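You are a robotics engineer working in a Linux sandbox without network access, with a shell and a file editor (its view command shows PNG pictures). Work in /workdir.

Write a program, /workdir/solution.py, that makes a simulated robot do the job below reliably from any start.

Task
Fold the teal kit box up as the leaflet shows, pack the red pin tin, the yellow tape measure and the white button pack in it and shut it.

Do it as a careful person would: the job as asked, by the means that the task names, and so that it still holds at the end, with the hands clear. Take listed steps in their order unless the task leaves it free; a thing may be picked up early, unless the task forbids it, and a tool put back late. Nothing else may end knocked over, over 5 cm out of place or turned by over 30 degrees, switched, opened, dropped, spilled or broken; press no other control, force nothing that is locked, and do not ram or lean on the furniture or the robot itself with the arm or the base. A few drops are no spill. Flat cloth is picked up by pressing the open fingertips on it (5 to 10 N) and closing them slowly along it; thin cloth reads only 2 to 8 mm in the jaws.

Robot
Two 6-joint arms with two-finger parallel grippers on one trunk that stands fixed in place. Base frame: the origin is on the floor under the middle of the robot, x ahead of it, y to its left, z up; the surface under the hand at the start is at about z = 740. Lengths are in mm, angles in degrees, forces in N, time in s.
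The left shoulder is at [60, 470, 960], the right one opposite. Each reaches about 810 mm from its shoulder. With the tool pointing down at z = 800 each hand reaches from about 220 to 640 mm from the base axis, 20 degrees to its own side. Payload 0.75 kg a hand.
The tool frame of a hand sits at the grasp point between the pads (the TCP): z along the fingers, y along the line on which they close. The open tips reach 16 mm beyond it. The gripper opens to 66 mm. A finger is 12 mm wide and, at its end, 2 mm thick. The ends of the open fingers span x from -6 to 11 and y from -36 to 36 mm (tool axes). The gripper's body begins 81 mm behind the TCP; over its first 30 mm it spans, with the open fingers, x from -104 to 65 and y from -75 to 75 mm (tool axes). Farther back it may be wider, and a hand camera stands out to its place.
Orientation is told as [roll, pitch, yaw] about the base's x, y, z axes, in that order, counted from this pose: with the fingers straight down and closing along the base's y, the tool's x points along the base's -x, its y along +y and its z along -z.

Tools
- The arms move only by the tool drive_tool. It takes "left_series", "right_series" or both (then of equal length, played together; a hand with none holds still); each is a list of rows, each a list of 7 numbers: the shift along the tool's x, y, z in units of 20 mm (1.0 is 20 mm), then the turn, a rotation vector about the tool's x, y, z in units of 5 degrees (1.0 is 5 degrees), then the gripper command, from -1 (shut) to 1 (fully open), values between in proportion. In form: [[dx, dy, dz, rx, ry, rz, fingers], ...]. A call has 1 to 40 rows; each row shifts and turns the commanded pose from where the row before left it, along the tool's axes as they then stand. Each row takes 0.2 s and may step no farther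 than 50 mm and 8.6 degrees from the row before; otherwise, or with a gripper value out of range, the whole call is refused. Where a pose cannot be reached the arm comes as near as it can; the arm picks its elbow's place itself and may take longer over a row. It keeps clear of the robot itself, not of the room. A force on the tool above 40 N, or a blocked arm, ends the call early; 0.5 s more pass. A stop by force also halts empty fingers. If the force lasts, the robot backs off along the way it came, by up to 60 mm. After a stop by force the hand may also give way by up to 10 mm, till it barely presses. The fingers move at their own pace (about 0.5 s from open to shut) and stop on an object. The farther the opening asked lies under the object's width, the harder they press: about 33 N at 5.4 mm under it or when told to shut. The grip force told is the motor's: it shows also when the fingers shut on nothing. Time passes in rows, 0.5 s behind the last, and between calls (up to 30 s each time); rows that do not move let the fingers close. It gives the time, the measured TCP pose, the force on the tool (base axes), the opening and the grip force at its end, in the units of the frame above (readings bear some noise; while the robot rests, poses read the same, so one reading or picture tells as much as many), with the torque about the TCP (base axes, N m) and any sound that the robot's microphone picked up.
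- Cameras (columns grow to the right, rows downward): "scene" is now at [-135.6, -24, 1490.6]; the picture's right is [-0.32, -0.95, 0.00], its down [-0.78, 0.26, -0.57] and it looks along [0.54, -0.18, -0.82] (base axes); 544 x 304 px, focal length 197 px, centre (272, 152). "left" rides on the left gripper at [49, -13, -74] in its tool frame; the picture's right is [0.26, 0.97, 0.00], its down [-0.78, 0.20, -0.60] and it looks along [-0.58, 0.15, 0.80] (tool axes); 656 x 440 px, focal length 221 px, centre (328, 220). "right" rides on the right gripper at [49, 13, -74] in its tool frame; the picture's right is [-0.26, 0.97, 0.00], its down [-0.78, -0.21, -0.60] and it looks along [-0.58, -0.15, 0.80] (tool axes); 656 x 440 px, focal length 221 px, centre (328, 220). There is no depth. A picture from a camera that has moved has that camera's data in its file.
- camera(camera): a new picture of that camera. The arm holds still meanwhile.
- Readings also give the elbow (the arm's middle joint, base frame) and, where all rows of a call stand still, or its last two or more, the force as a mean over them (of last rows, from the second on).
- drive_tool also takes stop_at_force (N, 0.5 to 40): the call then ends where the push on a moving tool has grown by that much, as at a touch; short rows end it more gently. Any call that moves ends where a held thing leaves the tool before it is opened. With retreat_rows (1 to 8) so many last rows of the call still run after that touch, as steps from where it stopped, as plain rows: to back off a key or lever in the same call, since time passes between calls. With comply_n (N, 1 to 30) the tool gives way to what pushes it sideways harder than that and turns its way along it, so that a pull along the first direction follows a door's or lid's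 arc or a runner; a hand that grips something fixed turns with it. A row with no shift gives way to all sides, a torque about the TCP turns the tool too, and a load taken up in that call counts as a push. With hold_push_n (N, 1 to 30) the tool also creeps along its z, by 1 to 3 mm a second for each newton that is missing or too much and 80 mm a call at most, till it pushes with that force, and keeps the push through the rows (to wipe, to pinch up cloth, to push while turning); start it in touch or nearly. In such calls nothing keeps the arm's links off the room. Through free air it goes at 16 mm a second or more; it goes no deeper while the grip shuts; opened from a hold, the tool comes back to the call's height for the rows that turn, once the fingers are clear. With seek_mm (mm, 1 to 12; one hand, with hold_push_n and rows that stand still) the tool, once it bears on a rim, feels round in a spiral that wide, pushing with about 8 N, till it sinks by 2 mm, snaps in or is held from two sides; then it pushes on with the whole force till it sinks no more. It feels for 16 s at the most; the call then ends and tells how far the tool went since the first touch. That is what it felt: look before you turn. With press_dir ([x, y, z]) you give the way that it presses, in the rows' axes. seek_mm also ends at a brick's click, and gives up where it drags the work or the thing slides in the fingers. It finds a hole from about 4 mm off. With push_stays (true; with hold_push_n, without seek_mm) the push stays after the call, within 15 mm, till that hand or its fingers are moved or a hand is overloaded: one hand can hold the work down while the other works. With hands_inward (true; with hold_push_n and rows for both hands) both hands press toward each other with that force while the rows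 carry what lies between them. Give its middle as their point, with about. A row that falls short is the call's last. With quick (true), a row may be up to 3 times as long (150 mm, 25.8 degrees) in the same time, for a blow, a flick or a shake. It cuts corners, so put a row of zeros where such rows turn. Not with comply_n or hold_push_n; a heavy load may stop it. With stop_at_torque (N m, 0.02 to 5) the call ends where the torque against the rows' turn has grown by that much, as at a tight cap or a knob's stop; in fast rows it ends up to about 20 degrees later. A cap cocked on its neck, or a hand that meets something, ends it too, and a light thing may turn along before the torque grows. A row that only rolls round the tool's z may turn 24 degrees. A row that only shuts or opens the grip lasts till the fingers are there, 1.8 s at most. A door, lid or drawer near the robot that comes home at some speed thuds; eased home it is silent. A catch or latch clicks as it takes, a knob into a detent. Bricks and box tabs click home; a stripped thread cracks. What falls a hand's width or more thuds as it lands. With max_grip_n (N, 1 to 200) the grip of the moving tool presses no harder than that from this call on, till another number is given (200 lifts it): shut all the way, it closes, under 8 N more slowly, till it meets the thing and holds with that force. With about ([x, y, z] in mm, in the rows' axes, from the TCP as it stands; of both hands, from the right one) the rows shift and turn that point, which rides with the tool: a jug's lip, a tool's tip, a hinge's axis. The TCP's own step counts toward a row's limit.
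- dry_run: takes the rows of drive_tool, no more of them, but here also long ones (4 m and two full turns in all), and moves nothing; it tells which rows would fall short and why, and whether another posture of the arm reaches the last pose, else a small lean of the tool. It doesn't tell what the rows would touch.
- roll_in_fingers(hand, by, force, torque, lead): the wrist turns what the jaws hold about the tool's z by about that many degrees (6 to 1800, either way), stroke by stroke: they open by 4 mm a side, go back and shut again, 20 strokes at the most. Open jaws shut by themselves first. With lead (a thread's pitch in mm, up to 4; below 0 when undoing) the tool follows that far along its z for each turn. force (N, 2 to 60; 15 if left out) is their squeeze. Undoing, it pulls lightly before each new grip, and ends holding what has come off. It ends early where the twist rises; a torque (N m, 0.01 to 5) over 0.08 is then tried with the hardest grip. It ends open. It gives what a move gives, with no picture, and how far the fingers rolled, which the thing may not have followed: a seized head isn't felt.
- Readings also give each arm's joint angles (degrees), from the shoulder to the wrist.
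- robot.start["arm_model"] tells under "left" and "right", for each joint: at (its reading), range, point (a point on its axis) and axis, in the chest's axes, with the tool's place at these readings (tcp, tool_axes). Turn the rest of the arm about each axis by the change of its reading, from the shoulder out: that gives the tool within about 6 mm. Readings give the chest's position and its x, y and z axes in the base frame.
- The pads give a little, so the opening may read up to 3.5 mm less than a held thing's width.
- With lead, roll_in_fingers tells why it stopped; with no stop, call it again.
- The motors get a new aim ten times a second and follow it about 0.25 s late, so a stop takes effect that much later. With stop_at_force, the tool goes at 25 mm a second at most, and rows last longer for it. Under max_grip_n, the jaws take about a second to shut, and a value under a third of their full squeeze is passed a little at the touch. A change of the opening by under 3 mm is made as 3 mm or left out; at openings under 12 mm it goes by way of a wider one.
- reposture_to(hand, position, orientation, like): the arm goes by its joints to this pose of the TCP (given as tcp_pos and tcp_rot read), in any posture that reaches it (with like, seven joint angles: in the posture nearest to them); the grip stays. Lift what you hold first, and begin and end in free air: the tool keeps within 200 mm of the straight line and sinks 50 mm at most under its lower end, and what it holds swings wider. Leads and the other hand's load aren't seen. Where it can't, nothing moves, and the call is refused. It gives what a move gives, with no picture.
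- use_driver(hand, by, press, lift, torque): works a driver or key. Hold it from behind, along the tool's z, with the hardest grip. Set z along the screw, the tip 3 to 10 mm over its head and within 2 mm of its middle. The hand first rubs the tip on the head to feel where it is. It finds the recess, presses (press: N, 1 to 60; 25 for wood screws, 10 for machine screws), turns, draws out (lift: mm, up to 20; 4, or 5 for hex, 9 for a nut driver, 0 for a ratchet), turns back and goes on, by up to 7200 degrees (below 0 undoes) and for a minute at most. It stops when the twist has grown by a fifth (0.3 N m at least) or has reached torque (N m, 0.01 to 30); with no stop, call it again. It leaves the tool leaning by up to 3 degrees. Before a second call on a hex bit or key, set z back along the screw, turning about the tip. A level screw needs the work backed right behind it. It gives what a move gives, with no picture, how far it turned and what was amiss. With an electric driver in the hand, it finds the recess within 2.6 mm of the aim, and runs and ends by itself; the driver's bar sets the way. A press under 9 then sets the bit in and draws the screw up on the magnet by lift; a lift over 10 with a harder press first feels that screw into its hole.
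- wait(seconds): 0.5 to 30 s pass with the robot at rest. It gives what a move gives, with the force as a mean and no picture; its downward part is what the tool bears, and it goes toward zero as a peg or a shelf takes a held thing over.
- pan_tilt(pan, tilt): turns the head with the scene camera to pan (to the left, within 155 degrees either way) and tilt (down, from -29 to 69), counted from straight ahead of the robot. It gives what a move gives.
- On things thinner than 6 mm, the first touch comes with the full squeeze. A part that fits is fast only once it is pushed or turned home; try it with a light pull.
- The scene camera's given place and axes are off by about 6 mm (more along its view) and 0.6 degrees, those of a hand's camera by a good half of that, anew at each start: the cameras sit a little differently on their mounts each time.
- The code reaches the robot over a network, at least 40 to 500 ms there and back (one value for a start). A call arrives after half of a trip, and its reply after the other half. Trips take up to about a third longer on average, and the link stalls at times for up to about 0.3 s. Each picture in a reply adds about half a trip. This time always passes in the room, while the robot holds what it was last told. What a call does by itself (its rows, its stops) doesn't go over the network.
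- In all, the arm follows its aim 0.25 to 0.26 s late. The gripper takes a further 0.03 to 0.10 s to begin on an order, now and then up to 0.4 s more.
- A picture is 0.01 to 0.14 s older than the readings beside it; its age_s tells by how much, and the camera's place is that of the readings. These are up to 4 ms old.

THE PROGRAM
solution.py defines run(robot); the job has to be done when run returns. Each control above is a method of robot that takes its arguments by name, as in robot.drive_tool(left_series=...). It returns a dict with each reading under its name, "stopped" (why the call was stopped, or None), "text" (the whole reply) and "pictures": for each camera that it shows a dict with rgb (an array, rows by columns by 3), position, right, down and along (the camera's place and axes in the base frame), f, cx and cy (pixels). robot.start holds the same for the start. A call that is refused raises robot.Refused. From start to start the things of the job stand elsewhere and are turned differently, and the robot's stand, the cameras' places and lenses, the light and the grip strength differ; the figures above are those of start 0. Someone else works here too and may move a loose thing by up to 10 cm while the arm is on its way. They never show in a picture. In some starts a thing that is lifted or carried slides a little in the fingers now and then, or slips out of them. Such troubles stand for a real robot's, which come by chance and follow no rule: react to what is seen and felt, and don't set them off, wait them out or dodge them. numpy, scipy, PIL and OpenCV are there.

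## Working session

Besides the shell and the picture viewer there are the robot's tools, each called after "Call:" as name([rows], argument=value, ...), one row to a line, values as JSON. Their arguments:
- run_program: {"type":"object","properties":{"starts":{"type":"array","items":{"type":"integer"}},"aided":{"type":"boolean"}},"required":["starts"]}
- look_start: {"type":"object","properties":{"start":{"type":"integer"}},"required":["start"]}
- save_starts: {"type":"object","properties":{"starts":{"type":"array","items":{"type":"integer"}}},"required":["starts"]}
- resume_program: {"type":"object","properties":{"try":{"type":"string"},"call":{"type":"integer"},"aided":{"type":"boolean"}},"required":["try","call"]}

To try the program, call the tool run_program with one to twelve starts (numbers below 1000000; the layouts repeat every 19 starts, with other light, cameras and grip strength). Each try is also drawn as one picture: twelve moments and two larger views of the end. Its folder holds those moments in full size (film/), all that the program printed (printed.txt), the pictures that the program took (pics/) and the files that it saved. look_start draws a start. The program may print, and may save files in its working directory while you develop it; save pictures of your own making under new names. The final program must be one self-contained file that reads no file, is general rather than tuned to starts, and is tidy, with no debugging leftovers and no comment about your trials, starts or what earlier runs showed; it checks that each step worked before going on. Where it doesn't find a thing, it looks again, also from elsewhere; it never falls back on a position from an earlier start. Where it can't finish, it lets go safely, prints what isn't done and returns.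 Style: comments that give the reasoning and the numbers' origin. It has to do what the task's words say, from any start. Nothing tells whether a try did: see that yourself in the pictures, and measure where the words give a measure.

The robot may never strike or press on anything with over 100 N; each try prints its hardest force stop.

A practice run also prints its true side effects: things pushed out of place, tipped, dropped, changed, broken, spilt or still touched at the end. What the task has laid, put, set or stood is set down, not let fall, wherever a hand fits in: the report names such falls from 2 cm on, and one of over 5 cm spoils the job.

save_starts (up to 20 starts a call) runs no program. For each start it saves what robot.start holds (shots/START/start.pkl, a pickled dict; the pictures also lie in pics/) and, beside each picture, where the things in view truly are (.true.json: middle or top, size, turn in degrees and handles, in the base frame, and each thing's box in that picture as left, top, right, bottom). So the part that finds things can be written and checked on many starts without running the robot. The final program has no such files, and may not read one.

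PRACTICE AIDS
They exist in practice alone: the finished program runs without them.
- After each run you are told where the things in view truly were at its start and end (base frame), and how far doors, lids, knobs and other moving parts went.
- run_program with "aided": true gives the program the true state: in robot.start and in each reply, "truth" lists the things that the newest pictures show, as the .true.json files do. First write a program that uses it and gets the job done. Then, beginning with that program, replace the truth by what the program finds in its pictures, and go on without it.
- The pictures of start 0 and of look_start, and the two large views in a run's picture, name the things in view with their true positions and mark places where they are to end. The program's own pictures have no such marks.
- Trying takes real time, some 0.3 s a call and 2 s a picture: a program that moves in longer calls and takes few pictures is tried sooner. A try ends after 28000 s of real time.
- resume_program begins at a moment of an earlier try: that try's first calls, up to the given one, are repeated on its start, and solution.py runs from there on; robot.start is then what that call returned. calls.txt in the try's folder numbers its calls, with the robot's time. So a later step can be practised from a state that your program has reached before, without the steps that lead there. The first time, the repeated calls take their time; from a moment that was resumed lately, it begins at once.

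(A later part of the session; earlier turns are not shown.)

```bash
cd /workdir/dev; ./lg 039 200 | head -90
```

```text
/workdir/runs/039_start16
 margin front_step -25.0
>best_placing
<best_placing [354. 80. 20.] cpu 0.8
 317 go l [6 197 75] e[2.1 -0.4 1.1] F[6 -3 -3] o0 g26 | x=377 y=105 yaw=-1 z=742 N=77.9 Nf=79.8 Nb=77.5 F=79.1 Fb=73.1 Ff=74.3
 318 go r [1 -100 73] e[-0.4 1. -1.1] F[-5 -8 0] o0 g26 | 
 -> 321 x=377 y=105 yaw=-1 N=77.9 Nf=79.8 Nb=77.5 F=79.1 Fb=73.1 Ff=74.3
 322 slide l [4 196 14] e[-0.2 -1.7 0.7] F[2 0 3] o0 g26 | 
 323 slide r [1 -97 16] e[-0.2 3.3 2.3] F[0 0 3] o0 g26 | 
 324 slide r [-1 -100 13] e[-2.5 0.6 -1.] F[-1 -2 2] o0 g26 | 
 325 slide r [0 -100 13] e[-1.5 0.2 -0.3] F[-2 -3 2] o0 g26 | 
 326 slide l [3 196 3] e[-0.9 -1.2 -0.3] F[0 -2 14] o0 g26 r [1 -100 4] e[-0.5 0.5 0.3] F[1 3 15] o0 g26 | z=741
 327 slide l [-95 162 4] e[-1.8 1.3 0.] F[6 -1 2] o0 g25 r [11 -118 4] e[-2.9 -1. 0.2] F[-4 -1 16] o0 g26 | x=361 y=86 yaw=13 z=742
 328 slide l [-95 162 3] e[-3.9 2.4 -0.3] F[-6 8 18] o0 g26 r [12 -118 4] e[-5.6 -1.9 0.1] F[-10 -8 18] o0 g25 | 
 329 slide l [-95 162 3] e[-5.7 3.6 -0.4] F[-8 10 23] o0 g26 r [12 -118 4] e[-8. -3. -0.1] F[-11 -10 20] o0 g25 | 
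 330 slide l [-94 162 3] e[-6.6 4.1 -0.4] F[-9 10 24] o0 g26 r [16 -118 4] e[-6.8 -3.4 0.1] F[-11 -10 20] o0 g26 | x=363 yaw=14
 331 slide l [-91 160 75] e[2.9 -1.7 1.4] F[-1 1 -4] o0 g26 r [12 -121 68] e[-3.7 -3.2 -5.7] F[0 1 -4] o0 g26 | yaw=13
 -> 334 x=363 y=86 yaw=13 N=77.9 Nf=79.7 Nb=77.5 F=79.1 Fb=73.1 Ff=74.2
 margin front_step -1.1
 335 go l [-4 38 74] e[-3.8 1.9 -1.6] F[-3 3 3] o0 g26 | 
 336 go r [0 -166 115] e[-0.3 -1. -0.1] F[6 3 -3] o66 g0 | 
 -> 339 x=363 y=86 yaw=13 N=77.9 Nf=79.7 Nb=77.5 F=79.1 Fb=73.1 Ff=74.2
 margin front_step -1.1
 340 go l [-1 36 17] e[-0.6 -0.3 0.9] F[-2 3 3] o0 g26 | 
 341 press l [-1 36 6] e[-0.5 -0.1 -0.3] F[-1 4 24] o0 g26 | y=85 z=741
>pry_front 13
 342 pry_front r [-6 -168 12] e[-5.8 0.4 -1.5] F[-5 -4 3] o40 g0 | 
 343 pry_front r [0 -167 14] e[-0.3 0.7 0.] F[-6 -3 1] o40 g0 | 
 344 pry_front r [3 -163 5] e[2.6 0.3 1.5] F[-1 -21 6] o43 g10 | 
 345 pry_front r [-24 -107 57] e[-23.6 41.2 9.1] F[-5 -3 1] o40 g0 | in=26.2
 346 pry_front r [4 -163 62] e[4. 0.9 -0.8] F[8 6 -4] o40 g0 | 
 347 lock_front r [5 -165 117] e[4.9 0.4 2.] F[8 4 -2] o66 g0 | 
 -> 350 x=363 y=85 yaw=13 N=77.9 Nf=79.6 Nb=77.5 in=26.2 F=79.1 Fb=73.1 Ff=74.2
>crease_top 100
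 351 crease_top r [-3 -164 38] e[-2.6 0.9 -0.9] F[-4 -3 4] o44 g0 | 
 352 crease_top r [0 -163 39] e[-0.3 2.3 0.] F[-6 -3 3] o44 g0 | 
 353 crease_top r [0 -164 38] e[-0.1 1.7 -0.5] F[7 3 -4] o44 g0 | 
 354 crease_top r [-6 -153 28] e[-5.9 4.4 -2.5] F[-7 -3 2] o44 g1 | to=1.1
 355 crease_top r [-4 -129 63] e[-4.5 4.1 0.5] F[0 -3 -4] o44 g2 | fr=14.3 in=45 to=9
 356 crease_top r [4 -99 71] e[4.2 -1.2 3.3] F[-7 -7 2] o44 g1 | fr=18.9 in=81.1 to=14.7
 357 crease_top r [4 -89 55] e[3.9 0.2 3.3] F[-4 -6 5] o44 g0 | fr=10.8 in=113.8
 358 crease_top r [2 -103 43] e[2.3 2.8 4.3] F[4 0 4] o13 g0 | fr=1.5 in=118.2 to=11.6
 359 crease_top r [0 -104 39] e[-0.4 1.2 0.3] F[5 0 2] o13 g0 | fr=0.5 in=120.9
 360 crease_top r [-1 -104 40] e[-0.8 2. 1.3] F[3 1 2] o0 g31 | y=84 in=124.4 to=8.3
 361 crease_top r [-1 -134 19] e[-0.8 -22.2 -15.1] F[-4 -5 4] o0 g26 | fr=2 in=99.5 to=5.2
 362 crease_top r [3 -136 17] e[2.6 -18.6 -10.6] F[-7 -8 2] o0 g25 | fr=3.6 in=89.1
 363 crease_top r [2 -138 12] e[2.4 -15.8 -8.3] F[-7 -5 3] o0 g26 | fr=5.4 in=94.3
 364 crease_top r [1 -138 5] e[1.4 -12.5 -7.8] F[-6 -7 4] o0 g26 | fr=4.1 in=106.8 to=6.4
 365 crease_top r [1 -139 0] e[1.1 -12.4 -2.3] F[-11 -15 16] o0 g26 | fr=-0 in=120.9
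 366 crease_top r [1 -139 1] e[0.4 -4.3 3.8] F[4 2 4] o0 g26 | to=5.4
 367 crease_top r [5 -110 49] e[3.8 3.3 13.6] F[-10 -14 6] o0 g26 | x=364 y=85 fr=57.3 in=78.6 F=75.8 Ff=78.9
 368 crease_top r [2 -121 99] e[1.1 4.3 2.7] F[1 1 -4] o50 g0 | N=76.9 fr=42 in=68.8 to=3.3 Ff=74.3
 369 lock_front r [1 -168 115] e[1.3 -2.5 -0.3] F[7 4 -2] o66 g0 | 
 -> 372 x=364 y=85 yaw=13 N=76.9 Nf=79.8 Nb=77.5 fr=42 in=68.8 to=3.3 F=76.5 Fb=73.1 Ff=74.3
>roll_front
 373 roll_front r [-2 -124 53] e[-1.8 0.6 -2.5] F[-5 -3 2] o27 g0 | 
 374 roll_front r [0 -123 56] e[-0.3 1.9 0.2] F[0 0 -4] o27 g0 | 
 375 roll_front r [0 -123 57] e[-0.2 2.1 1.2] F[8 4 -4] o27 g0 | 
 376 roll_front r [0 -125 56] e[-0.2 -0.5 0.3] F[2 1 -3] o27 g0 | 
 377 roll_front r [1 -77 50] e[1.4 8.9 10.7] F[-4 -5 6] o26 g2 | N=81.4 Nf=106.3 fr=81.5 in=96 to=6.4 F=81.4 Ff=107.8
 378 roll_front r [1 -70 48] e[1.4 5. 12.] F[-3 -4 15] o27 g6 | N=84.9 Nf=116.4 fr=88.5 F=85.1 Ff=117.9
 379 roll_front r [2 -68 47] e[1.7 2.9 15.] F[-4 -6 20] o28 g8 | N=87.1 Nf=121 fr=91.5 in=94.6 to=7.6 F=87.4 Ff=122.6
 ! 380 ['stopped in row 2 (right hand): the held thing left the tool; the commanded pose is now the measured one']
 381 roll_front r [1 -67 49] e[3.8 12.2 23.3] F[-3 -2 14] o25 g6 | N=88.4 in=97.3 F=88.8
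 382 roll_front r [2 -66 50] e[2.1 4. 19.2] F[-15 -15 30] o23 g10 | x=365 yaw=14 in=94.9 to=10.1
 383 roll_front r [2 -66 52] e[1.8 4.2 21.] F[-13 -14 30] o22 g8 | y=86 N=89.6 F=90.1
 384 roll_front r [2 -66 53] e[1.7 3.3 23.4] F[-10 -12 34] o21 g5 | Nf=119.9 to=11.2 Ff=121.4
 385 roll_front r [1 -66 53] e[1.4 3.6 26.3] F[-10 -15 33] o20 g4 | N=90.6 to=12.2 F=91.1
 ! 386 ['stopped in row 3 (right hand): the force on the tool passed its limit at 40 N (the readings are from after the stop); the commanded pose is now the measured one']
 386 roll_front r [1 -65 51] e[0. 0. 0.] F[5 5 0] o21 g4 | N=84.7 Nf=90.3 fr=90.5 in=108 to=7.9 F=88.4 Ff=90
 387 roll_front r [2 -65 52] e[1. -0. 0.2] F[6 5 -1] o50 g0 | y=87 Nf=89.1 fr=86.6 in=100.1 to=6.2 F=85.3
 388 roll_front r [1 -66 110] e[0.4 -0.9 3.3] F[1 1 -3] o59 g0 | N=82.5 Nf=81.7 fr=52.2 in=69.6 to=2.9 F=82.8 Ff=81.9
 389 lock_front r [4 -168 122] e[3.5 -2.6 6.9] F[7 4 -2] o65 g0 | z=742
 -> 392 x=365 y=87 yaw=14 N=82.5 Nf=81.7 Nb=77.4 fr=52.2 in=69.5 to=2.9 F=82.8 Fb=73 Ff=81.8
>roll_front
 393 roll_front r [-3 -111 62] e[-3.1 2.6 0.2] F[-6 -2 4] o26 g0 | 
 394 roll_front r [0 -111 61] e[-0.1 2.1 -0.4] F[7 4 -4] o26 g0 | 
 395 roll_front r [0 -112 62] e[-0.2 1.7 0.1] F[6 4 -4] o26 g0 | 
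 396 roll_front r [-1 -113 62] e[-0.7 0.2 0.6] F[4 2 -4] o26 g0 | z=741
 397 roll_front r [-2 -77 48] e[-1.9 8.7 8.8] F[-5 -5 7] o26 g1 | x=359 y=105 z=742 fr=54.7 in=103 to=6.9 F=81.8
 398 roll_front r [0 -67 48] e[-0.1 8.8 12.6] F[-6 -5 15] o27 g5 | x=360 y=108 z=741 Nf=94.5 fr=63.7 Ff=94.3
 399 roll_front r [0 -66 45] e[0.2 5.2 12.7] F[-5 -5 18] o27 g5 | N=91 Nf=98 fr=64.9 in=110.9 to=8.8 F=90.9 Ff=97.1
 400 roll_front r [0 -67 47] e[-0. 3.5 15.5] F[-8 -7 22] o25 g5 | z=742 Nf=93.2 Ff=91.6
 401 roll_front r [0 -66 48] e[0. 4.2 17.4] F[-11 -10 28] o23 g8 | z=741
 402 roll_front r [1 -65 50] e[0.9 4.8 19.4] F[-13 -11 30] o23 g13 | y=109 Nf=97.1 fr=65.9 in=114.1 to=5.4 Ff=94.6
 403 roll_front r [1 -63 52] e[0.7 6.1 22.5] F[-13 -15 33] o24 g14 | x=361 N=92.1 Nf=104.6 fr=68.8 in=113.1 to=6.5 F=91.9 Ff=102.6
 ! 404 ['stopped in row 3 (right hand): the force on the tool passed its limit at 40 N (the readings are from after the stop); the commanded pose is now the measured one']
 404 roll_front r [1 -60 53] e[0. 0. 0.] F[7 6 3] o26 g0 | y=113 z=742 N=89.7 Nf=97.4 in=111.1 F=88.7 Ff=87.9
 405 roll_front r [4 -62 53] e[2.4 -1.8 0.3] F[5 5 2] o50 g0 | y=119 N=85.5 Nf=87 fr=71.4 in=106 F=85.5
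 406 roll_front r [3 -65 101] e[2.2 -4.6 -6.4] F[2 1 -4] o58 g0 | y=120 N=82.5 Nf=81.7 fr=52.2 in=69.6 to=3.3 F=82.8 Ff=81.9
```

```bash
cd /workdir/dev; for s in 107 97 102 111; do echo == $s; ./lg 040_start$s 150 | grep -A9 '^>stroke' | head -32; done
```

```text
== 107
>stroke far left 0 170 200 27
 30 stroke l [114 3 11] e[-1.1 2.6 -2.8] F[-7 9 1] o59 g0 | 
 31 stroke l [115 0 10] e[-0.3 -0. -3.9] F[5 -8 -4] o59 g0 | 
 32 stroke l [115 -2 14] e[0.3 -2.2 0.3] F[6 -10 -3] o59 g0 | 
 33 stroke l [115 0 13] e[-0.2 0.1 -0.3] F[7 -9 -3] o59 g0 | 
 34 stroke l [116 0 1] e[0.6 0.5 -0.3] F[-6 4 26] o60 g2 | 
 35 stroke l [96 3 14] e[-5.5 3.3 -9.] F[4 -6 12] o28 g0 | x=376 y=89
 36 stroke l [115 -2 19] e[0.3 -2.3 3.8] F[-6 8 1] o60 g0 | x=372 y=86 z=742
 37 stroke l [115 -1 85] e[0.3 -1.1 3.2] F[-7 9 0] o66 g0 | 
 -> 38 x=372 y=86 yaw=17
--
>stroke far left 0 170 200 27
 39 stroke l [116 -1 14] e[1. -0.6 0.8] F[1 0 2] o60 g0 | 
 40 stroke l [115 1 12] e[-0.3 1. -1.3] F[1 -1 1] o60 g0 | 
 41 stroke l [114 1 11] e[-0.8 0.8 -2.9] F[8 -9 -3] o60 g0 | 
 42 stroke l [115 -1 15] e[0.2 -1.4 1.9] F[-2 0 -4] o60 g0 | 
 43 stroke l [115 -1 14] e[0.1 -1.4 0.8] F[4 -6 -1] o60 g0 | 
 44 stroke l [114 1 1] e[-1.1 1.2 -0.6] F[-4 3 27] o61 g2 | z=741
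 45 stroke l [95 2 15] e[-7.4 2.2 -8.3] F[3 -8 14] o30 g0 | x=371
 46 stroke l [114 -1 16] e[-0.2 -0.8 1.] F[-5 8 2] o61 g0 | y=84 z=742
 47 stroke l [115 -1 82] e[0. -0.5 0.1] F[-7 8 0] o66 g0 | 
--
>stroke far left 0 170 200 27
 49 stroke l [115 1 14] e[0.4 0.6 0.5] F[1 -1 2] o60 g0 | 
 50 stroke l [117 -2 1] e[2. -2.3 -0.1] F[-1 -1 25] o60 g0 | z=741
 51 stroke l [98 3 15] e[-3.6 3. -7.9] F[4 -8 12] o30 g0 | x=363 yaw=18 z=742
 52 stroke l [114 0 16] e[-1.1 -0.3 0.6] F[-4 7 1] o62 g0 | x=360 y=82 yaw=17
 53 stroke l [115 0 81] e[0.3 0.3 -0.9] F[-5 6 1] o65 g0 | 
 -> 54 x=360 y=82 yaw=17
 margin strokes_on 12.0
>stroke far left 0 170 200 27
 55 stroke l [114 0 13] e[-0.5 -0.1 -0.9] F[1 0 4] o62 g0 | 
== 97
>stroke far wing left -205 165 24 14
 29 stroke l [112 204 17] e[5.7 -1. 3.9] F[1 -1 2] o52 g0 | 
 30 stroke l [106 206 12] e[-0.6 0.9 -1.4] F[8 -3 -3] o52 g0 | 
 31 stroke l [106 206 12] e[-0.6 1. -1.3] F[5 -2 -3] o52 g0 | 
 32 stroke l [106 206 11] e[-0.9 0.5 -2.5] F[10 -3 -3] o52 g0 | 
 33 stroke l [107 205 13] e[0.2 0.5 -0.6] F[8 -2 -4] o52 g0 | 
 34 stroke l [108 204 1] e[1.7 -0.9 -0.2] F[4 -1 20] o52 g0 | z=742
 35 stroke l [89 203 15] e[-6.2 -1.5 -4.9] F[5 -4 12] o31 g0 | x=450 y=84 yaw=6
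 36 stroke l [105 206 16] e[-1.7 0.6 1.8] F[-7 4 2] o52 g0 | x=444 y=86 yaw=4
 37 stroke l [105 207 83] e[-1.7 2.3 1.6] F[-9 4 0] o66 g0 | 
--
>stroke far wing left -205 165 24 14
 39 stroke l [109 203 12] e[2.1 -2.3 -1.8] F[2 0 2] o52 g0 | 
 40 stroke l [105 205 11] e[-2. 0.4 -2.9] F[7 -4 -2] o52 g0 | 
 41 stroke l [106 205 12] e[-0.3 0.2 -1.1] F[-2 0 -3] o52 g0 | 
 42 stroke l [106 205 1] e[-0.8 0.4 -0.7] F[7 -4 16] o52 g0 | yaw=5
 43 stroke l [89 204 14] e[-5.8 -0.7 -5.9] F[6 -3 11] o28 g0 | x=442
 44 stroke l [106 204 17] e[-0.8 -0.8 2.7] F[-8 3 2] o52 g0 | x=441
 45 stroke l [105 208 83] e[-1.4 3.1 1.9] F[-10 4 0] o66 g0 | 
 -> 46 x=441 y=86 yaw=5
 margin strokes_on 12.0
>stroke far wing left -205 165 24 14
 47 stroke l [106 204 14] e[-0.4 -1.3 0.1] F[0 -1 2] o52 g0 | 
 48 stroke l [106 204 14] e[-0.3 -1.4 0.6] F[-9 4 2] o52 g0 | 
 49 stroke l [107 204 13] e[0.3 -1. -0.5] F[8 -4 -3] o52 g0 | 
 50 stroke l [106 205 0] e[-0.8 -0. -1.] F[4 -4 19] o52 g0 | 
 51 stroke l [92 203 14] e[-3.2 -2. -5.7] F[2 -2 14] o29 g0 | y=85 yaw=6
 52 stroke l [106 203 14] e[0. -2.1 -0.2] F[-7 3 2] o52 g0 | x=438
 53 stroke l [106 207 81] e[-0.4 2.2 -0.1] F[-9 4 1] o66 g0 | 
 -> 54 x=438 y=85 yaw=6
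 margin strokes_on 12.0
>stroke far wing left -205 165 24 14
== 102
>stroke far left -55 175 200 30
 31 stroke l [107 46 12] e[-7.7 -8.7 -1.8] F[-3 2 1] o60 g0 | 
 32 stroke l [113 53 10] e[-2.2 -2.3 -3.9] F[5 -4 -2] o60 g0 | 
 33 stroke l [111 57 10] e[-4. 1.7 -3.6] F[2 -3 -4] o60 g0 | 
 34 stroke l [115 54 12] e[-0.2 -0.6 -1.9] F[3 -3 -4] o60 g0 | 
 35 stroke l [114 56 13] e[-0.6 1. -0.9] F[0 -1 -3] o60 g0 | 
 36 stroke l [116 55 0] e[0.7 -0. -0.9] F[-2 -2 23] o60 g1 | y=82
 37 stroke l [94 59 14] e[-7.5 4.3 -8.8] F[2 -4 7] o28 g0 | x=290 y=84 yaw=-3
 38 stroke l [116 53 19] e[1.1 -2. 4.3] F[-6 5 1] o62 g0 | x=288 y=83 yaw=-4 z=742
 39 stroke l [116 56 83] e[0.6 1.1 1.1] F[-1 0 -4] o64 g0 | 
--
>stroke far left 0 175 200 30
 43 stroke l [115 -1 12] e[-0.4 -0.7 -1.4] F[0 0 2] o62 g0 | 
 44 stroke l [113 0 9] e[-1.7 -0.1 -4.1] F[8 -7 -3] o62 g0 | 
 45 stroke l [114 0 12] e[-1.2 -0.1 -1.9] F[4 -4 -3] o62 g0 | 
 46 stroke l [116 -1 14] e[0.7 -1.2 0.3] F[-1 1 -3] o62 g0 | 
 47 stroke l [115 0 14] e[-0.1 0.2 0.5] F[6 -6 -3] o62 g0 | 
 48 stroke l [114 0 1] e[-0.8 0.4 -0.7] F[-7 2 23] o59 g2 | x=289 z=741
 49 stroke l [94 3 14] e[-7.7 3.5 -9.1] F[1 -4 13] o28 g0 | x=283 y=84 yaw=-2
 50 stroke l [116 -1 18] e[1.6 -1.2 2.6] F[-6 7 2] o60 g0 | y=83 z=742
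 51 stroke l [117 1 81] e[1.9 0.7 -0.4] F[-5 6 -1] o66 g0 | 
--
>stroke far left 0 175 200 30
 53 stroke l [115 1 14] e[-0.1 0.9 0.7] F[1 0 2] o60 g0 | 
 54 stroke l [118 -1 1] e[2.7 -1. -0.5] F[1 -4 25] o60 g1 | z=741
 55 stroke l [95 3 14] e[-7.1 2.7 -9.5] F[3 -6 11] o29 g0 | x=277 y=85 yaw=-1
 56 stroke l [113 -1 17] e[-1.3 -0.8 1.6] F[-6 6 2] o59 g0 | x=274 z=742
 57 stroke l [114 1 80] e[-1.1 1.3 -1.7] F[0 0 -4] o66 g0 | 
 -> 58 x=274 y=85 yaw=-1
 margin strokes_on 1.2
 59 go l [116 53 82] e[1.2 -2.2 1.] F[6 -7 -2] o66 g0 | 
 -> 60 x=274 y=85 yaw=-1
== 111
>stroke far left 0 170 200 27
 48 stroke l [117 0 14] e[1.8 -0.4 0.8] F[1 0 3] o61 g0 | 
 49 stroke l [115 0 11] e[-0.2 0.1 -2.1] F[8 -6 -3] o61 g0 | 
 50 stroke l [114 0 14] e[-0.8 -0.2 0.5] F[-1 0 -2] o61 g0 | 
 51 stroke l [116 -1 3] e[1.2 -1. 1.5] F[-2 0 28] o61 g0 | z=741
 52 stroke l [95 1 16] e[-7.1 1. -7.4] F[4 -4 14] o28 g0 | x=358 yaw=-4
 53 stroke l [115 -1 16] e[0. -1.2 1.] F[-8 5 1] o60 g0 | x=357 z=742
 54 stroke l [117 0 82] e[2.1 0.1 0.7] F[-10 6 2] o66 g0 | 
 -> 55 x=357 y=117 yaw=-4
 margin strokes_on 12.0
>stroke far left 0 170 200 27
 56 stroke l [114 1 14] e[-1. 1.1 0.9] F[0 1 2] o60 g0 | 
 57 stroke l [115 0 13] e[0.4 -0.2 -0.8] F[-8 6 2] o60 g0 | 
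 58 stroke l [115 1 3] e[0.1 1. 1.3] F[-6 5 31] o59 g0 | z=741
 59 stroke l [97 2 16] e[-4.8 2.2 -6.9] F[4 -4 14] o29 g0 | x=354 y=115 yaw=-2 F=4.3
 60 stroke l [113 -3 16] e[-1.7 -3.3 0.9] F[-7 5 1] o60 g0 | x=352 yaw=-4 z=742
 61 stroke l [115 -2 83] e[-0.4 -2. 1.3] F[-9 7 0] o66 g0 | 
 -> 62 x=352 y=115 yaw=-4 F=4.3
 margin strokes_on 12.0
>stroke far left 0 170 200 27
 63 stroke l [115 1 17] e[0. 0.8 -0.2] F[1 0 2] o60 g0 | 
 64 stroke l [115 2 3] e[0. 1.6 1.5] F[-6 4 31] o58 g0 | z=741
 65 stroke l [101 2 24] e[-0.4 2.4 0.7] F[4 -2 20] o47 g17 | x=347 y=113 yaw=-1 F=55.5
 66 stroke l [114 0 16] e[-0.7 -0.3 0.8] F[-7 6 1] o60 g0 | y=112 z=742 F=25.2
 67 stroke l [115 1 81] e[-0.2 0.8 -0.7] F[-8 5 0] o66 g0 | 
 -> 68 x=347 y=112 yaw=-1 F=25.2
 margin strokes_on 12.0
>stroke far left 0 170 200 27
 69 stroke l [108 -1 36] e[-0.3 -0.7 1.1] F[2 0 2] o66 g0 | 
 70 stroke l [106 0 32] e[-1.4 0.3 -3.1] F[6 -6 -2] o66 g0 | 
 71 stroke l [108 0 35] e[-0.3 -0.5 -0.] F[-1 2 -1] o66 g0 | 
 72 stroke l [108 0 11] e[-0.3 0.3 -0.5] F[1 0 2] o66 g0 | 
```

```bash
cd /workdir/dev; cat x33.py | head -60; for s in 13 16 18; do ./lg 033_start$s 170 | grep -v 'margin\|go \|->' | head -40; done
```

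```text
def tips(job, hand, out):
    a = job.arms[hand].pose; o, i = job.box.local(a.finger(out)), job.box.local(a.finger(-out))
    log('      inner', i, 'outer', o, 'lean', round(float(np.degrees(np.arcsin((o[2] - i[2]) / max(a.opening, 1)))), 1))
def test_stroke(self, name, hand, along, G, P, outer, drag, rate):
    body, stroke = self.body, Stroke(self.box, name, along); log('TEST', name, hand, along, G, P, outer, drag, rate)
    lean = stroke.lean
    def loaded(pose, extra, drag):
        half = pose.finger(stroke.outward) - pose.p
        return pose.but(push=pose.push - extra * Z - drag * stroke.outward, twist=pose.twist + np.cross(half, -extra * Z))
    body.fly(hand, stroke.start.free(12), within=1.2)
    l0 = -3 - 0.15 * outer
    body.move(hand, stroke.start, loaded(stroke.pose(l0, stroke.opening, P - outer / 2), outer, 0), step=3); tips(self, hand, stroke.outward)
    body.play({hand: [loaded(stroke.holding(l0, stroke.set, P - outer / 2), outer, drag).but(opening=30)] * 6}, max_grip_n=G); tips(self, hand, stroke.outward)
    path = [loaded(stroke.holding(a, stroke.carried(a), P - a / 8), 0, drag * (1 - a / 50)) for a in np.linspace(0, lean, int(lean / rate) + 1)]
    body.play({hand: [pose.but(opening=30) for pose in path]}, max_grip_n=G); tips(self, hand, stroke.outward)
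    reached = stroke.carried(lean)
    wide = np.minimum(stroke.opening_for(lean, reached) + vec(6, 14), FULL_OPENING)
    body.move(hand, stroke.pose(lean - 22, wide[0], 6), stroke.pose(lean - 32, wide[1], 0), stroke.pose(8, stroke.opening, 0).free(8), step=10)
    body.fly(hand, stroke.hover); self.observe(hand); log('RESULT', name, G, P, outer, drag, rate, '->', self.box[name])
def prying_poses(box, spin, force):
    R, poses = aim(box['yaw'] + 90, 80, spin), []
    across = R[:, 1] * np.sign(R[:, 1] @ box.R[:, 1])
    for angle in (0, 1.5, 4, 7, 11, 15, 20, 26, 32, 38, 44, 50):
        bent = box.but(front=box['front'] + angle)
        along, up = bent.frame('front')[1][:, 1], bent.inward('front')
        poses.append(Pose(bent.at(0, INNER_END, 0.3, 'inner') + 20 * across, R, 40, along * np.interp(angle, [15, 50], [force, 4]) + up * np.interp(angle, [0, 4], [-4, 2])))
    return poses
def pry_step(box):
    for spin in (-90, 90):
        poses = prying_poses(box, spin, 8); hold = holding(box, 'left', 30, 48, vec(0, -3, -21))
        yield Way((spin, hold), {'left': [hold.free(70), hold], 'right': [poses[0].free(70), poses[0], poses[-1]]}, AMPLE)
def test_pry(self, force):
    spin, hold = self.get_ready(pry_step); body, box = self.body, self.box; V = box.R[:, 1]; log('PRY', spin, force)
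    poses = prying_poses(box, spin, force); off = poses[0].free().shifted(-5 * V)
    self.press('left', hold.placed(box.placing))
    body.fly('right', off.free(10), within=1.5)
    body.move('right', off, off.but(push=-4 * Z), step=3); tips(self, 'right', -V)
    body.move('right', poses[0].but(push=3 * V - 4 * Z), poses[0], step=3); tips(self, 'right', -V)
    body.move('right', *poses[1:6], step=8); tips(self, 'right', -V)
    body.move('right', *poses[6:], step=12); tips(self, 'right', -V)
    body.move('right', poses[-1].free(), poses[-1].free(15).shifted(-15 * V), step=8)
    body.fly('right', poses[-1].free(40).shifted(-50 * V)); self.let_go('left'); self.observe(*HANDS)
    log('RESULT pry', force, '->', self.box['front'], self.box['top'], self.box['inner'])
VARIANT = {}
def run(robot):
    job = begin(robot); save(job, 'survey')
    V = [(16, 22, 6, 3, 5), (10, 20, 7, 0, 5), (16, 22, 0, 3, 5), (22, 24, 6, 6, 8)]
    for name, order in (('far', (0, 3, 3)), ('tuck', (1, 2, 0)), ('far wing', (2, 1, 0))):
        for k in order:
            try:
                if job.choose(strokes_on(name))[0] < -3 and name != 'far': log('SKIP', name); break
                test_stroke(job, name, *job.get_ready(strokes_on(name), [pry_step]), *V[k])
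            except Failed as e: log('FAILED', e); break
            if job.box[name] > 2: break
    for force in (8, 11, 14):
        test_pry(job, force)
        if front_angle(job.box) > 6: break
    print(job.body.robot.brief(True))
/workdir/runs/033_start13
 1 survey r [326 -330 980] e[-4.1 -0.4 -0.3] F[4 3 1] o66 g0 | x=374 y=157 yaw=1 z=741
 2 survey l [347 306 899] e[-1.1 0.2 -0.8] F[4 -3 -1] o66 g0 | 
 4 survey l [347 234 849] e[-0.9 -2.3 -0.6] F[2 -1 2] o66 g0 | 
 6 survey l [330 236 872] e[2.3 -0.3 1.9] F[-4 4 -1] o66 g0 | 
 9 survey l [373 257 850] e[0.2 0.5 -0.2] F[6 -2 -3] o66 g0 | 
 12 survey l [358 275 849] e[0.4 -0.5 -0.5] F[-4 2 -1] o66 g0 | 
 14 survey l [330 521 1000] e[0.1 1.2 -0.] F[3 0 -1] o66 g0 | 
 15 survey r [344 18 895] e[0.8 1.7 -5.] F[-4 -10 0] o66 g0 | 
 17 survey r [347 105 837] e[-1.4 -1.5 -13.3] F[7 11 -3] o66 g0 | 
 19 survey r [309 26 875] e[0.7 0.4 4.7] F[-8 -12 0] o66 g0 | 
 21 survey r [380 103 846] e[2. -2.7 -4.] F[6 11 -2] o66 g0 | 
 23 survey r [358 66 852] e[0.2 0.3 2.] F[-7 -13 -1] o66 g0 | 
 25 survey r [330 -330 983] e[0.2 0.1 3.1] F[5 3 2] o66 g0 | 
SURVEY [374. 157. 1.] [368.7 161.8 1.6] [(218, 0.13), (177, 0.13), (207, 0.11), (164, 0.11), (188, 0.18), (246, 0.15), (190, 0.13), (160, 0.12), (192, 0.13), (220, 0.08),
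[-0.6 0. -0.1 0.2 2.3 -0.2 -0.9 2.6 0.5 -3.6 -1.6 4.8 -0. -0.4 0.]
[0.6 0.1 -0.2 0.7 0.6 -1.3 5. 0.4 0.8 3.8 3.9 -5.2 0.5 -0.3 -0.3]
CHECKPOINT survey call 27 t 65.4 x=374 y=157 yaw=1
TEST far left 0 16 22 6 3 5
 31 test_stroke l [117 4 15] e[2.1 3.5 1.2] F[1 0 1] o59 g0 | 
 32 test_stroke l [115 1 12] e[-0.4 1.2 -1.2] F[0 0 2] o59 g0 | 
 33 test_stroke l [114 1 14] e[-1.3 0.7 0.2] F[-4 2 1] o59 g0 | 
 34 test_stroke l [115 0 14] e[-0.4 -0.1 0.7] F[-8 5 2] o59 g0 | 
 35 test_stroke l [115 2 1] e[0.2 1.6 0.6] F[-7 4 29] o60 g0 | z=742
 inner [85.3 1.8 3.3] outer [145. 1.3 -0.4] lean -3.5
 36 test_stroke l [116 2 1] e[3.5 1.7 0.1] F[8 -2 22] o50 g15 | x=375 y=156 yaw=2
 inner [90.9 1.7 2.6] outer [141. 1.8 -0.2] lean -3.2
 37 test_stroke l [96 5 14] e[-5.7 5.1 -8.8] F[4 -4 11] o28 g0 | x=369 y=155 yaw=4 z=741 F=4.7
 inner [86.9 4.5 3.9] outer [105.6 5.6 24.6] lean 47.8
 38 test_stroke l [114 -1 16] e[-1.1 -1.4 1.1] F[-7 4 2] o61 g0 | x=366 yaw=3 z=742
 39 test_stroke l [115 0 82] e[0.3 -0.3 0.1] F[-8 6 1] o66 g0 | 
TEST tuck left 0 10 20 7 0 5
 43 test_stroke l [-1 292 13] e[-0.8 -1.4 -0.] F[1 1 2] o53 g0 | 
 44 test_stroke l [-1 294 13] e[-1.1 0.3 -0.6] F[-4 1 2] o53 g0 | 
 45 test_stroke l [1 294 13] e[0.8 0.1 -0.6] F[0 1 -3] o53 g0 | 
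 46 test_stroke l [1 293 2] e[0.7 -0.3 0.7] F[-2 -2 33] o52 g0 | 
 inner [0.1 267.4 3.4] outer [1.2 319.5 0.] lean -3.7
 47 test_stroke l [1 297 2] e[0.9 6.1 0.4] F[0 5 35] o43 g9 | x=367 y=157
 inner [0.6 275.8 2.9] outer [1.1 319.1 0.3] lean -3.5
 48 test_stroke l [0 284 16] e[0.1 2.1 -4.6] F[-3 6 9] o29 g0 | x=368 y=156
/workdir/runs/033_start16
 1 survey r [329 -330 978] e[-1.3 0.5 -2.1] F[4 3 1] o66 g0 | x=385 y=117 yaw=-4 z=741
 2 survey l [363 262 898] e[-1.4 0.3 -2.3] F[5 -4 0] o66 g0 | 
 4 survey l [361 189 851] e[-2.9 -3.3 0.6] F[0 -1 2] o66 g0 | 
 6 survey l [345 191 871] e[1.2 -1.1 1.] F[-6 4 0] o66 g0 | 
 9 survey l [375 271 851] e[0.6 -0.5 0.7] F[5 -2 -3] o66 g0 | 
 12 survey l [375 233 850] e[1. 0.7 -0.3] F[-5 4 1] o66 g0 | 
 14 survey l [327 520 998] e[-2.6 0.2 -2.2] F[5 1 1] o66 g0 | 
 15 survey r [363 -7 898] e[-1.5 0.9 -2.] F[-6 -10 -2] o66 g0 | 
 17 survey r [364 60 843] e[-0.3 -1.7 -6.9] F[6 8 -2] o66 g0 | 
 19 survey r [331 3 872] e[1.6 0.7 2.2] F[-8 -11 -1] o66 g0 | 
 21 survey r [394 61 849] e[0.2 -1.2 -0.8] F[5 8 -3] o66 g0 | 
 23 survey r [372 22 851] e[-1.6 -0.1 0.6] F[-7 -10 0] o66 g0 | 
 25 survey r [330 -329 983] e[-0.4 1.3 3.1] F[5 3 1] o66 g0 | 
SURVEY [385. 117. -4.] [386.5 115.5 -4.6] [(214, 0.12), (180, 0.15), (219, 0.17), (180, 0.14), (186, 0.26), (252, 0.14), (187, 0.13), (145, 0.14), (192, 0.15), (231, 0.11
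[-0.7 0.4 -0.7 2.5 1.3 2.3 3.4 2.4 0.3 -1. 3. -2.3 -0.4 -0.4 0.1]
[0.3 0.3 -0.6 -0.4 1. 0.8 3.9 -1.6 0.5 1.5 0.1 2.6 -0.1 -0.1 -0.1]
CHECKPOINT survey call 27 t 64.6 x=385 y=117 yaw=-4
>best_placing
<best_placing [366. 120. -5.] cpu 2.0
 33 slide l [3 192 13] e[2.1 -3.5 -1.1] F[0 -1 2] o0 g24 | 
 34 slide l [-1 194 12] e[-1.9 -1.6 -1.8] F[5 -3 -4] o0 g23 | 
 35 slide l [0 195 13] e[-1. -0.3 -0.7] F[3 -2 -4] o0 g23 | 
 36 slide r [-2 -99 10] e[-3.2 1.9 -3.3] F[-1 0 2] o0 g26 | 
 37 slide r [0 -101 8] e[-1.6 -0.7 -5.4] F[5 9 -3] o0 g26 | 
 38 slide r [0 -103 11] e[-1.9 -2.3 -3.1] F[2 5 -4] o0 g26 | 
 39 slide r [1 -102 13] e[-0.4 -1.1 -0.5] F[3 3 -3] o0 g26 | 
 40 slide l [2 196 3] e[1.2 0.6 -0.2] F[-1 1 16] o0 g23 r [3 -99 4] e[1.4 1.2 0.2] F[-1 -1 9] o0 g26 | 
 41 slide l [-20 199 4] e[-2.3 0.4 -0.1] F[6 -1 7] o0 g23 r [-23 -98 4] e[-2.9 0.2 0.4] F[7 5 6] o0 g25 | x=362 y=121 yaw=-5 z=742
 42 slide l [-20 199 3] e[-4.4 0.7 -0.3] F[-2 3 16] o0 g23 r [-23 -98 4] e[-5.7 0.5 0.2] F[-1 -9 14] o0 g26 | 
 43 slide l [-20 199 3] e[-6.5 1.2 -0.5] F[-6 3 17] o0 g23 r [-23 -97 4] e[-8.4 0.9 0.2] F[-3 -11 16] o0 g26 | z=741
 44 slide l [-20 199 3] e[-8.5 1.6 -0.6] F[-8 3 21] o0 g23 r [-23 -97 4] e[-11. 1.4 0.1] F[-4 -13 16] o0 g25 | 
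 45 slide l [-20 199 75] e[0.5 0.2 1.8] F[0 0 -4] o0 g24 r [-22 -96 73] e[0.1 1. -0.5] F[0 1 -4] o0 g26 | z=742
TEST far left 0 16 22 6 3 5
 52 test_stroke l [115 -2 13] e[0.1 -1.7 -0.2] F[-1 1 2] o59 g0 | 
 53 test_stroke l [113 1 9] e[-1.6 0.9 -4.8] F[9 -6 -4] o59 g0 | 
 54 test_stroke l [115 0 13] e[-0.1 0.5 0.] F[-1 1 -3] o59 g0 | 
 55 test_stroke l [116 1 1] e[0.9 0.6 0.2] F[-9 5 28] o58 g0 | 
 inner [86.7 0.7 2.9] outer [144.9 0.5 -0.8] lean -3.6
 56 test_stroke l [115 1 1] e[2.8 1. 0.] F[6 0 20] o43 g14 | x=360
/workdir/runs/033_start18
 1 survey r [328 -331 980] e[-1.6 -0.8 -0.1] F[4 3 1] o66 g0 | x=282 y=136 yaw=-15 z=741
 2 survey l [289 290 901] e[-1. -0.2 0.8] F[3 -4 -1] o66 g0 | 
 4 survey l [290 218 849] e[-0.5 -1.9 -1.] F[1 1 1] o66 g0 | 
 6 survey l [292 219 871] e[1.5 -1.3 1.2] F[-3 4 0] o66 g0 | 
 9 survey l [284 258 851] e[0. -2. 0.8] F[4 -2 -3] o66 g0 | 
 12 survey l [290 261 851] e[0.5 0.8 0.5] F[-4 2 1] o66 g0 | 
 14 survey l [328 521 995] e[-2.2 0.8 -4.7] F[0 -1 -3] o66 g0 | 
 15 survey r [290 21 894] e[-0.1 0.8 -5.7] F[-5 -10 0] o66 g0 | 
 17 survey r [290 88 841] e[0.3 -2.1 -9.2] F[4 10 -3] o66 g0 | 
 19 survey r [275 33 872] e[-0.3 3.1 1.7] F[-7 -11 -1] o66 g0 | 
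 21 survey r [295 87 849] e[1.4 -2.6 -1.4] F[2 5 -4] o66 g0 | 
 23 survey r [288 50 852] e[-1.9 -0.3 1.5] F[-5 -8 0] o66 g0 | 
 25 survey r [329 -328 984] e[-1.4 2.4 4.3] F[4 3 2] o66 g0 | 
SURVEY [282. 136. -15.] [285.7 136.8 -15.6] [(186, 0.12), (177, 0.12), (181, 0.15), (89, 0.09), (148, 0.13), (198, 0.12), (118, 0.07), (98, 0.12), (143, 0.16), (185, 0.23
[-0.3 0.2 -0.3 0.8 -0.7 -4.6 1. 2.8 0.6 -4.8 0.9 3. -0.1 -0.4 0.1]
[0.4 0.2 -1.2 0.1 -0.1 2.2 3.4 -0.6 0.1 0.4 -1.1 -1.1 0.1 -0. -0.1]
CHECKPOINT survey call 27 t 67.4 x=282 y=136 yaw=-15
TEST far left -55 16 22 6 3 5
 31 test_stroke l [110 52 14] e[-4.6 -3. 0.5] F[1 -2 2] o60 g0 | 
 32 test_stroke l [114 55 13] e[-0.9 -0.1 -0.2] F[-6 2 2] o60 g0 | 
 33 test_stroke l [115 56 2] e[0. 1.3 1.3] F[-11 5 32] o59 g0 | 
 inner [85.6 56.4 4.2] outer [144.3 56.1 0.1] lean -4.0
 34 test_stroke l [117 56 2] e[4.5 1.4 0.7] F[10 -1 25] o47 g15 | x=283 y=135
 inner [93.4 56.4 3.1] outer [140.5 56.4 0.3] lean -3.4
 35 test_stroke l [98 56 16] e[-3.9 1.1 -7.6] F[4 -3 10] o29 g0 | x=280 y=133 yaw=-13 F=6.2
 inner [88.3 55.9 4.6] outer [107.7 56.3 26.4] lean 48.4
 36 test_stroke l [115 56 14] e[0.3 1. -1.2] F[-5 3 2] o59 g0 | x=277 y=135 yaw=-14 z=742
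 37 test_stroke l [113 56 74] e[-1.9 0.8 -7.] F[1 -1 -4] o66 g0 | 
TEST tuck left 0 10 20 7 0 5
 41 test_stroke l [3 293 16] e[2.7 -0.6 2.7] F[1 0 3] o54 g0 | 
 42 test_stroke l [1 293 14] e[1. -0.4 0.4] F[1 0 3] o54 g0 | 
 43 test_stroke l [0 294 2] e[-0.4 -0. 1.2] F[-4 -1 33] o53 g0 | 
 inner [-0.9 267.2 4.] outer [0.1 320.3 0.3] lean -4.0
 44 test_stroke l [0 299 2] e[0.1 7.2 0.4] F[-3 7 32] o43 g8 | x=278 y=137 yaw=-13
 inner [0. 277.1 2.9] outer [0.2 319.9 0.2] lean -3.6
 45 test_stroke l [-2 282 16] e[-1.7 0.3 -4.8] F[-2 4 6] o29 g0 | x=279 y=133
 inner [-1.4 272.8 4.5] outer [-2.1 291.8 26.7] lean 49.3
 46 test_stroke l [2 294 15] e[2.5 -0. 0.7] F[2 0 -3] o53 g0 | y=127
 47 test_stroke l [0 296 81] e[-0.4 2. -0.2] F[0 -1 -4] o66 g0 | 
```

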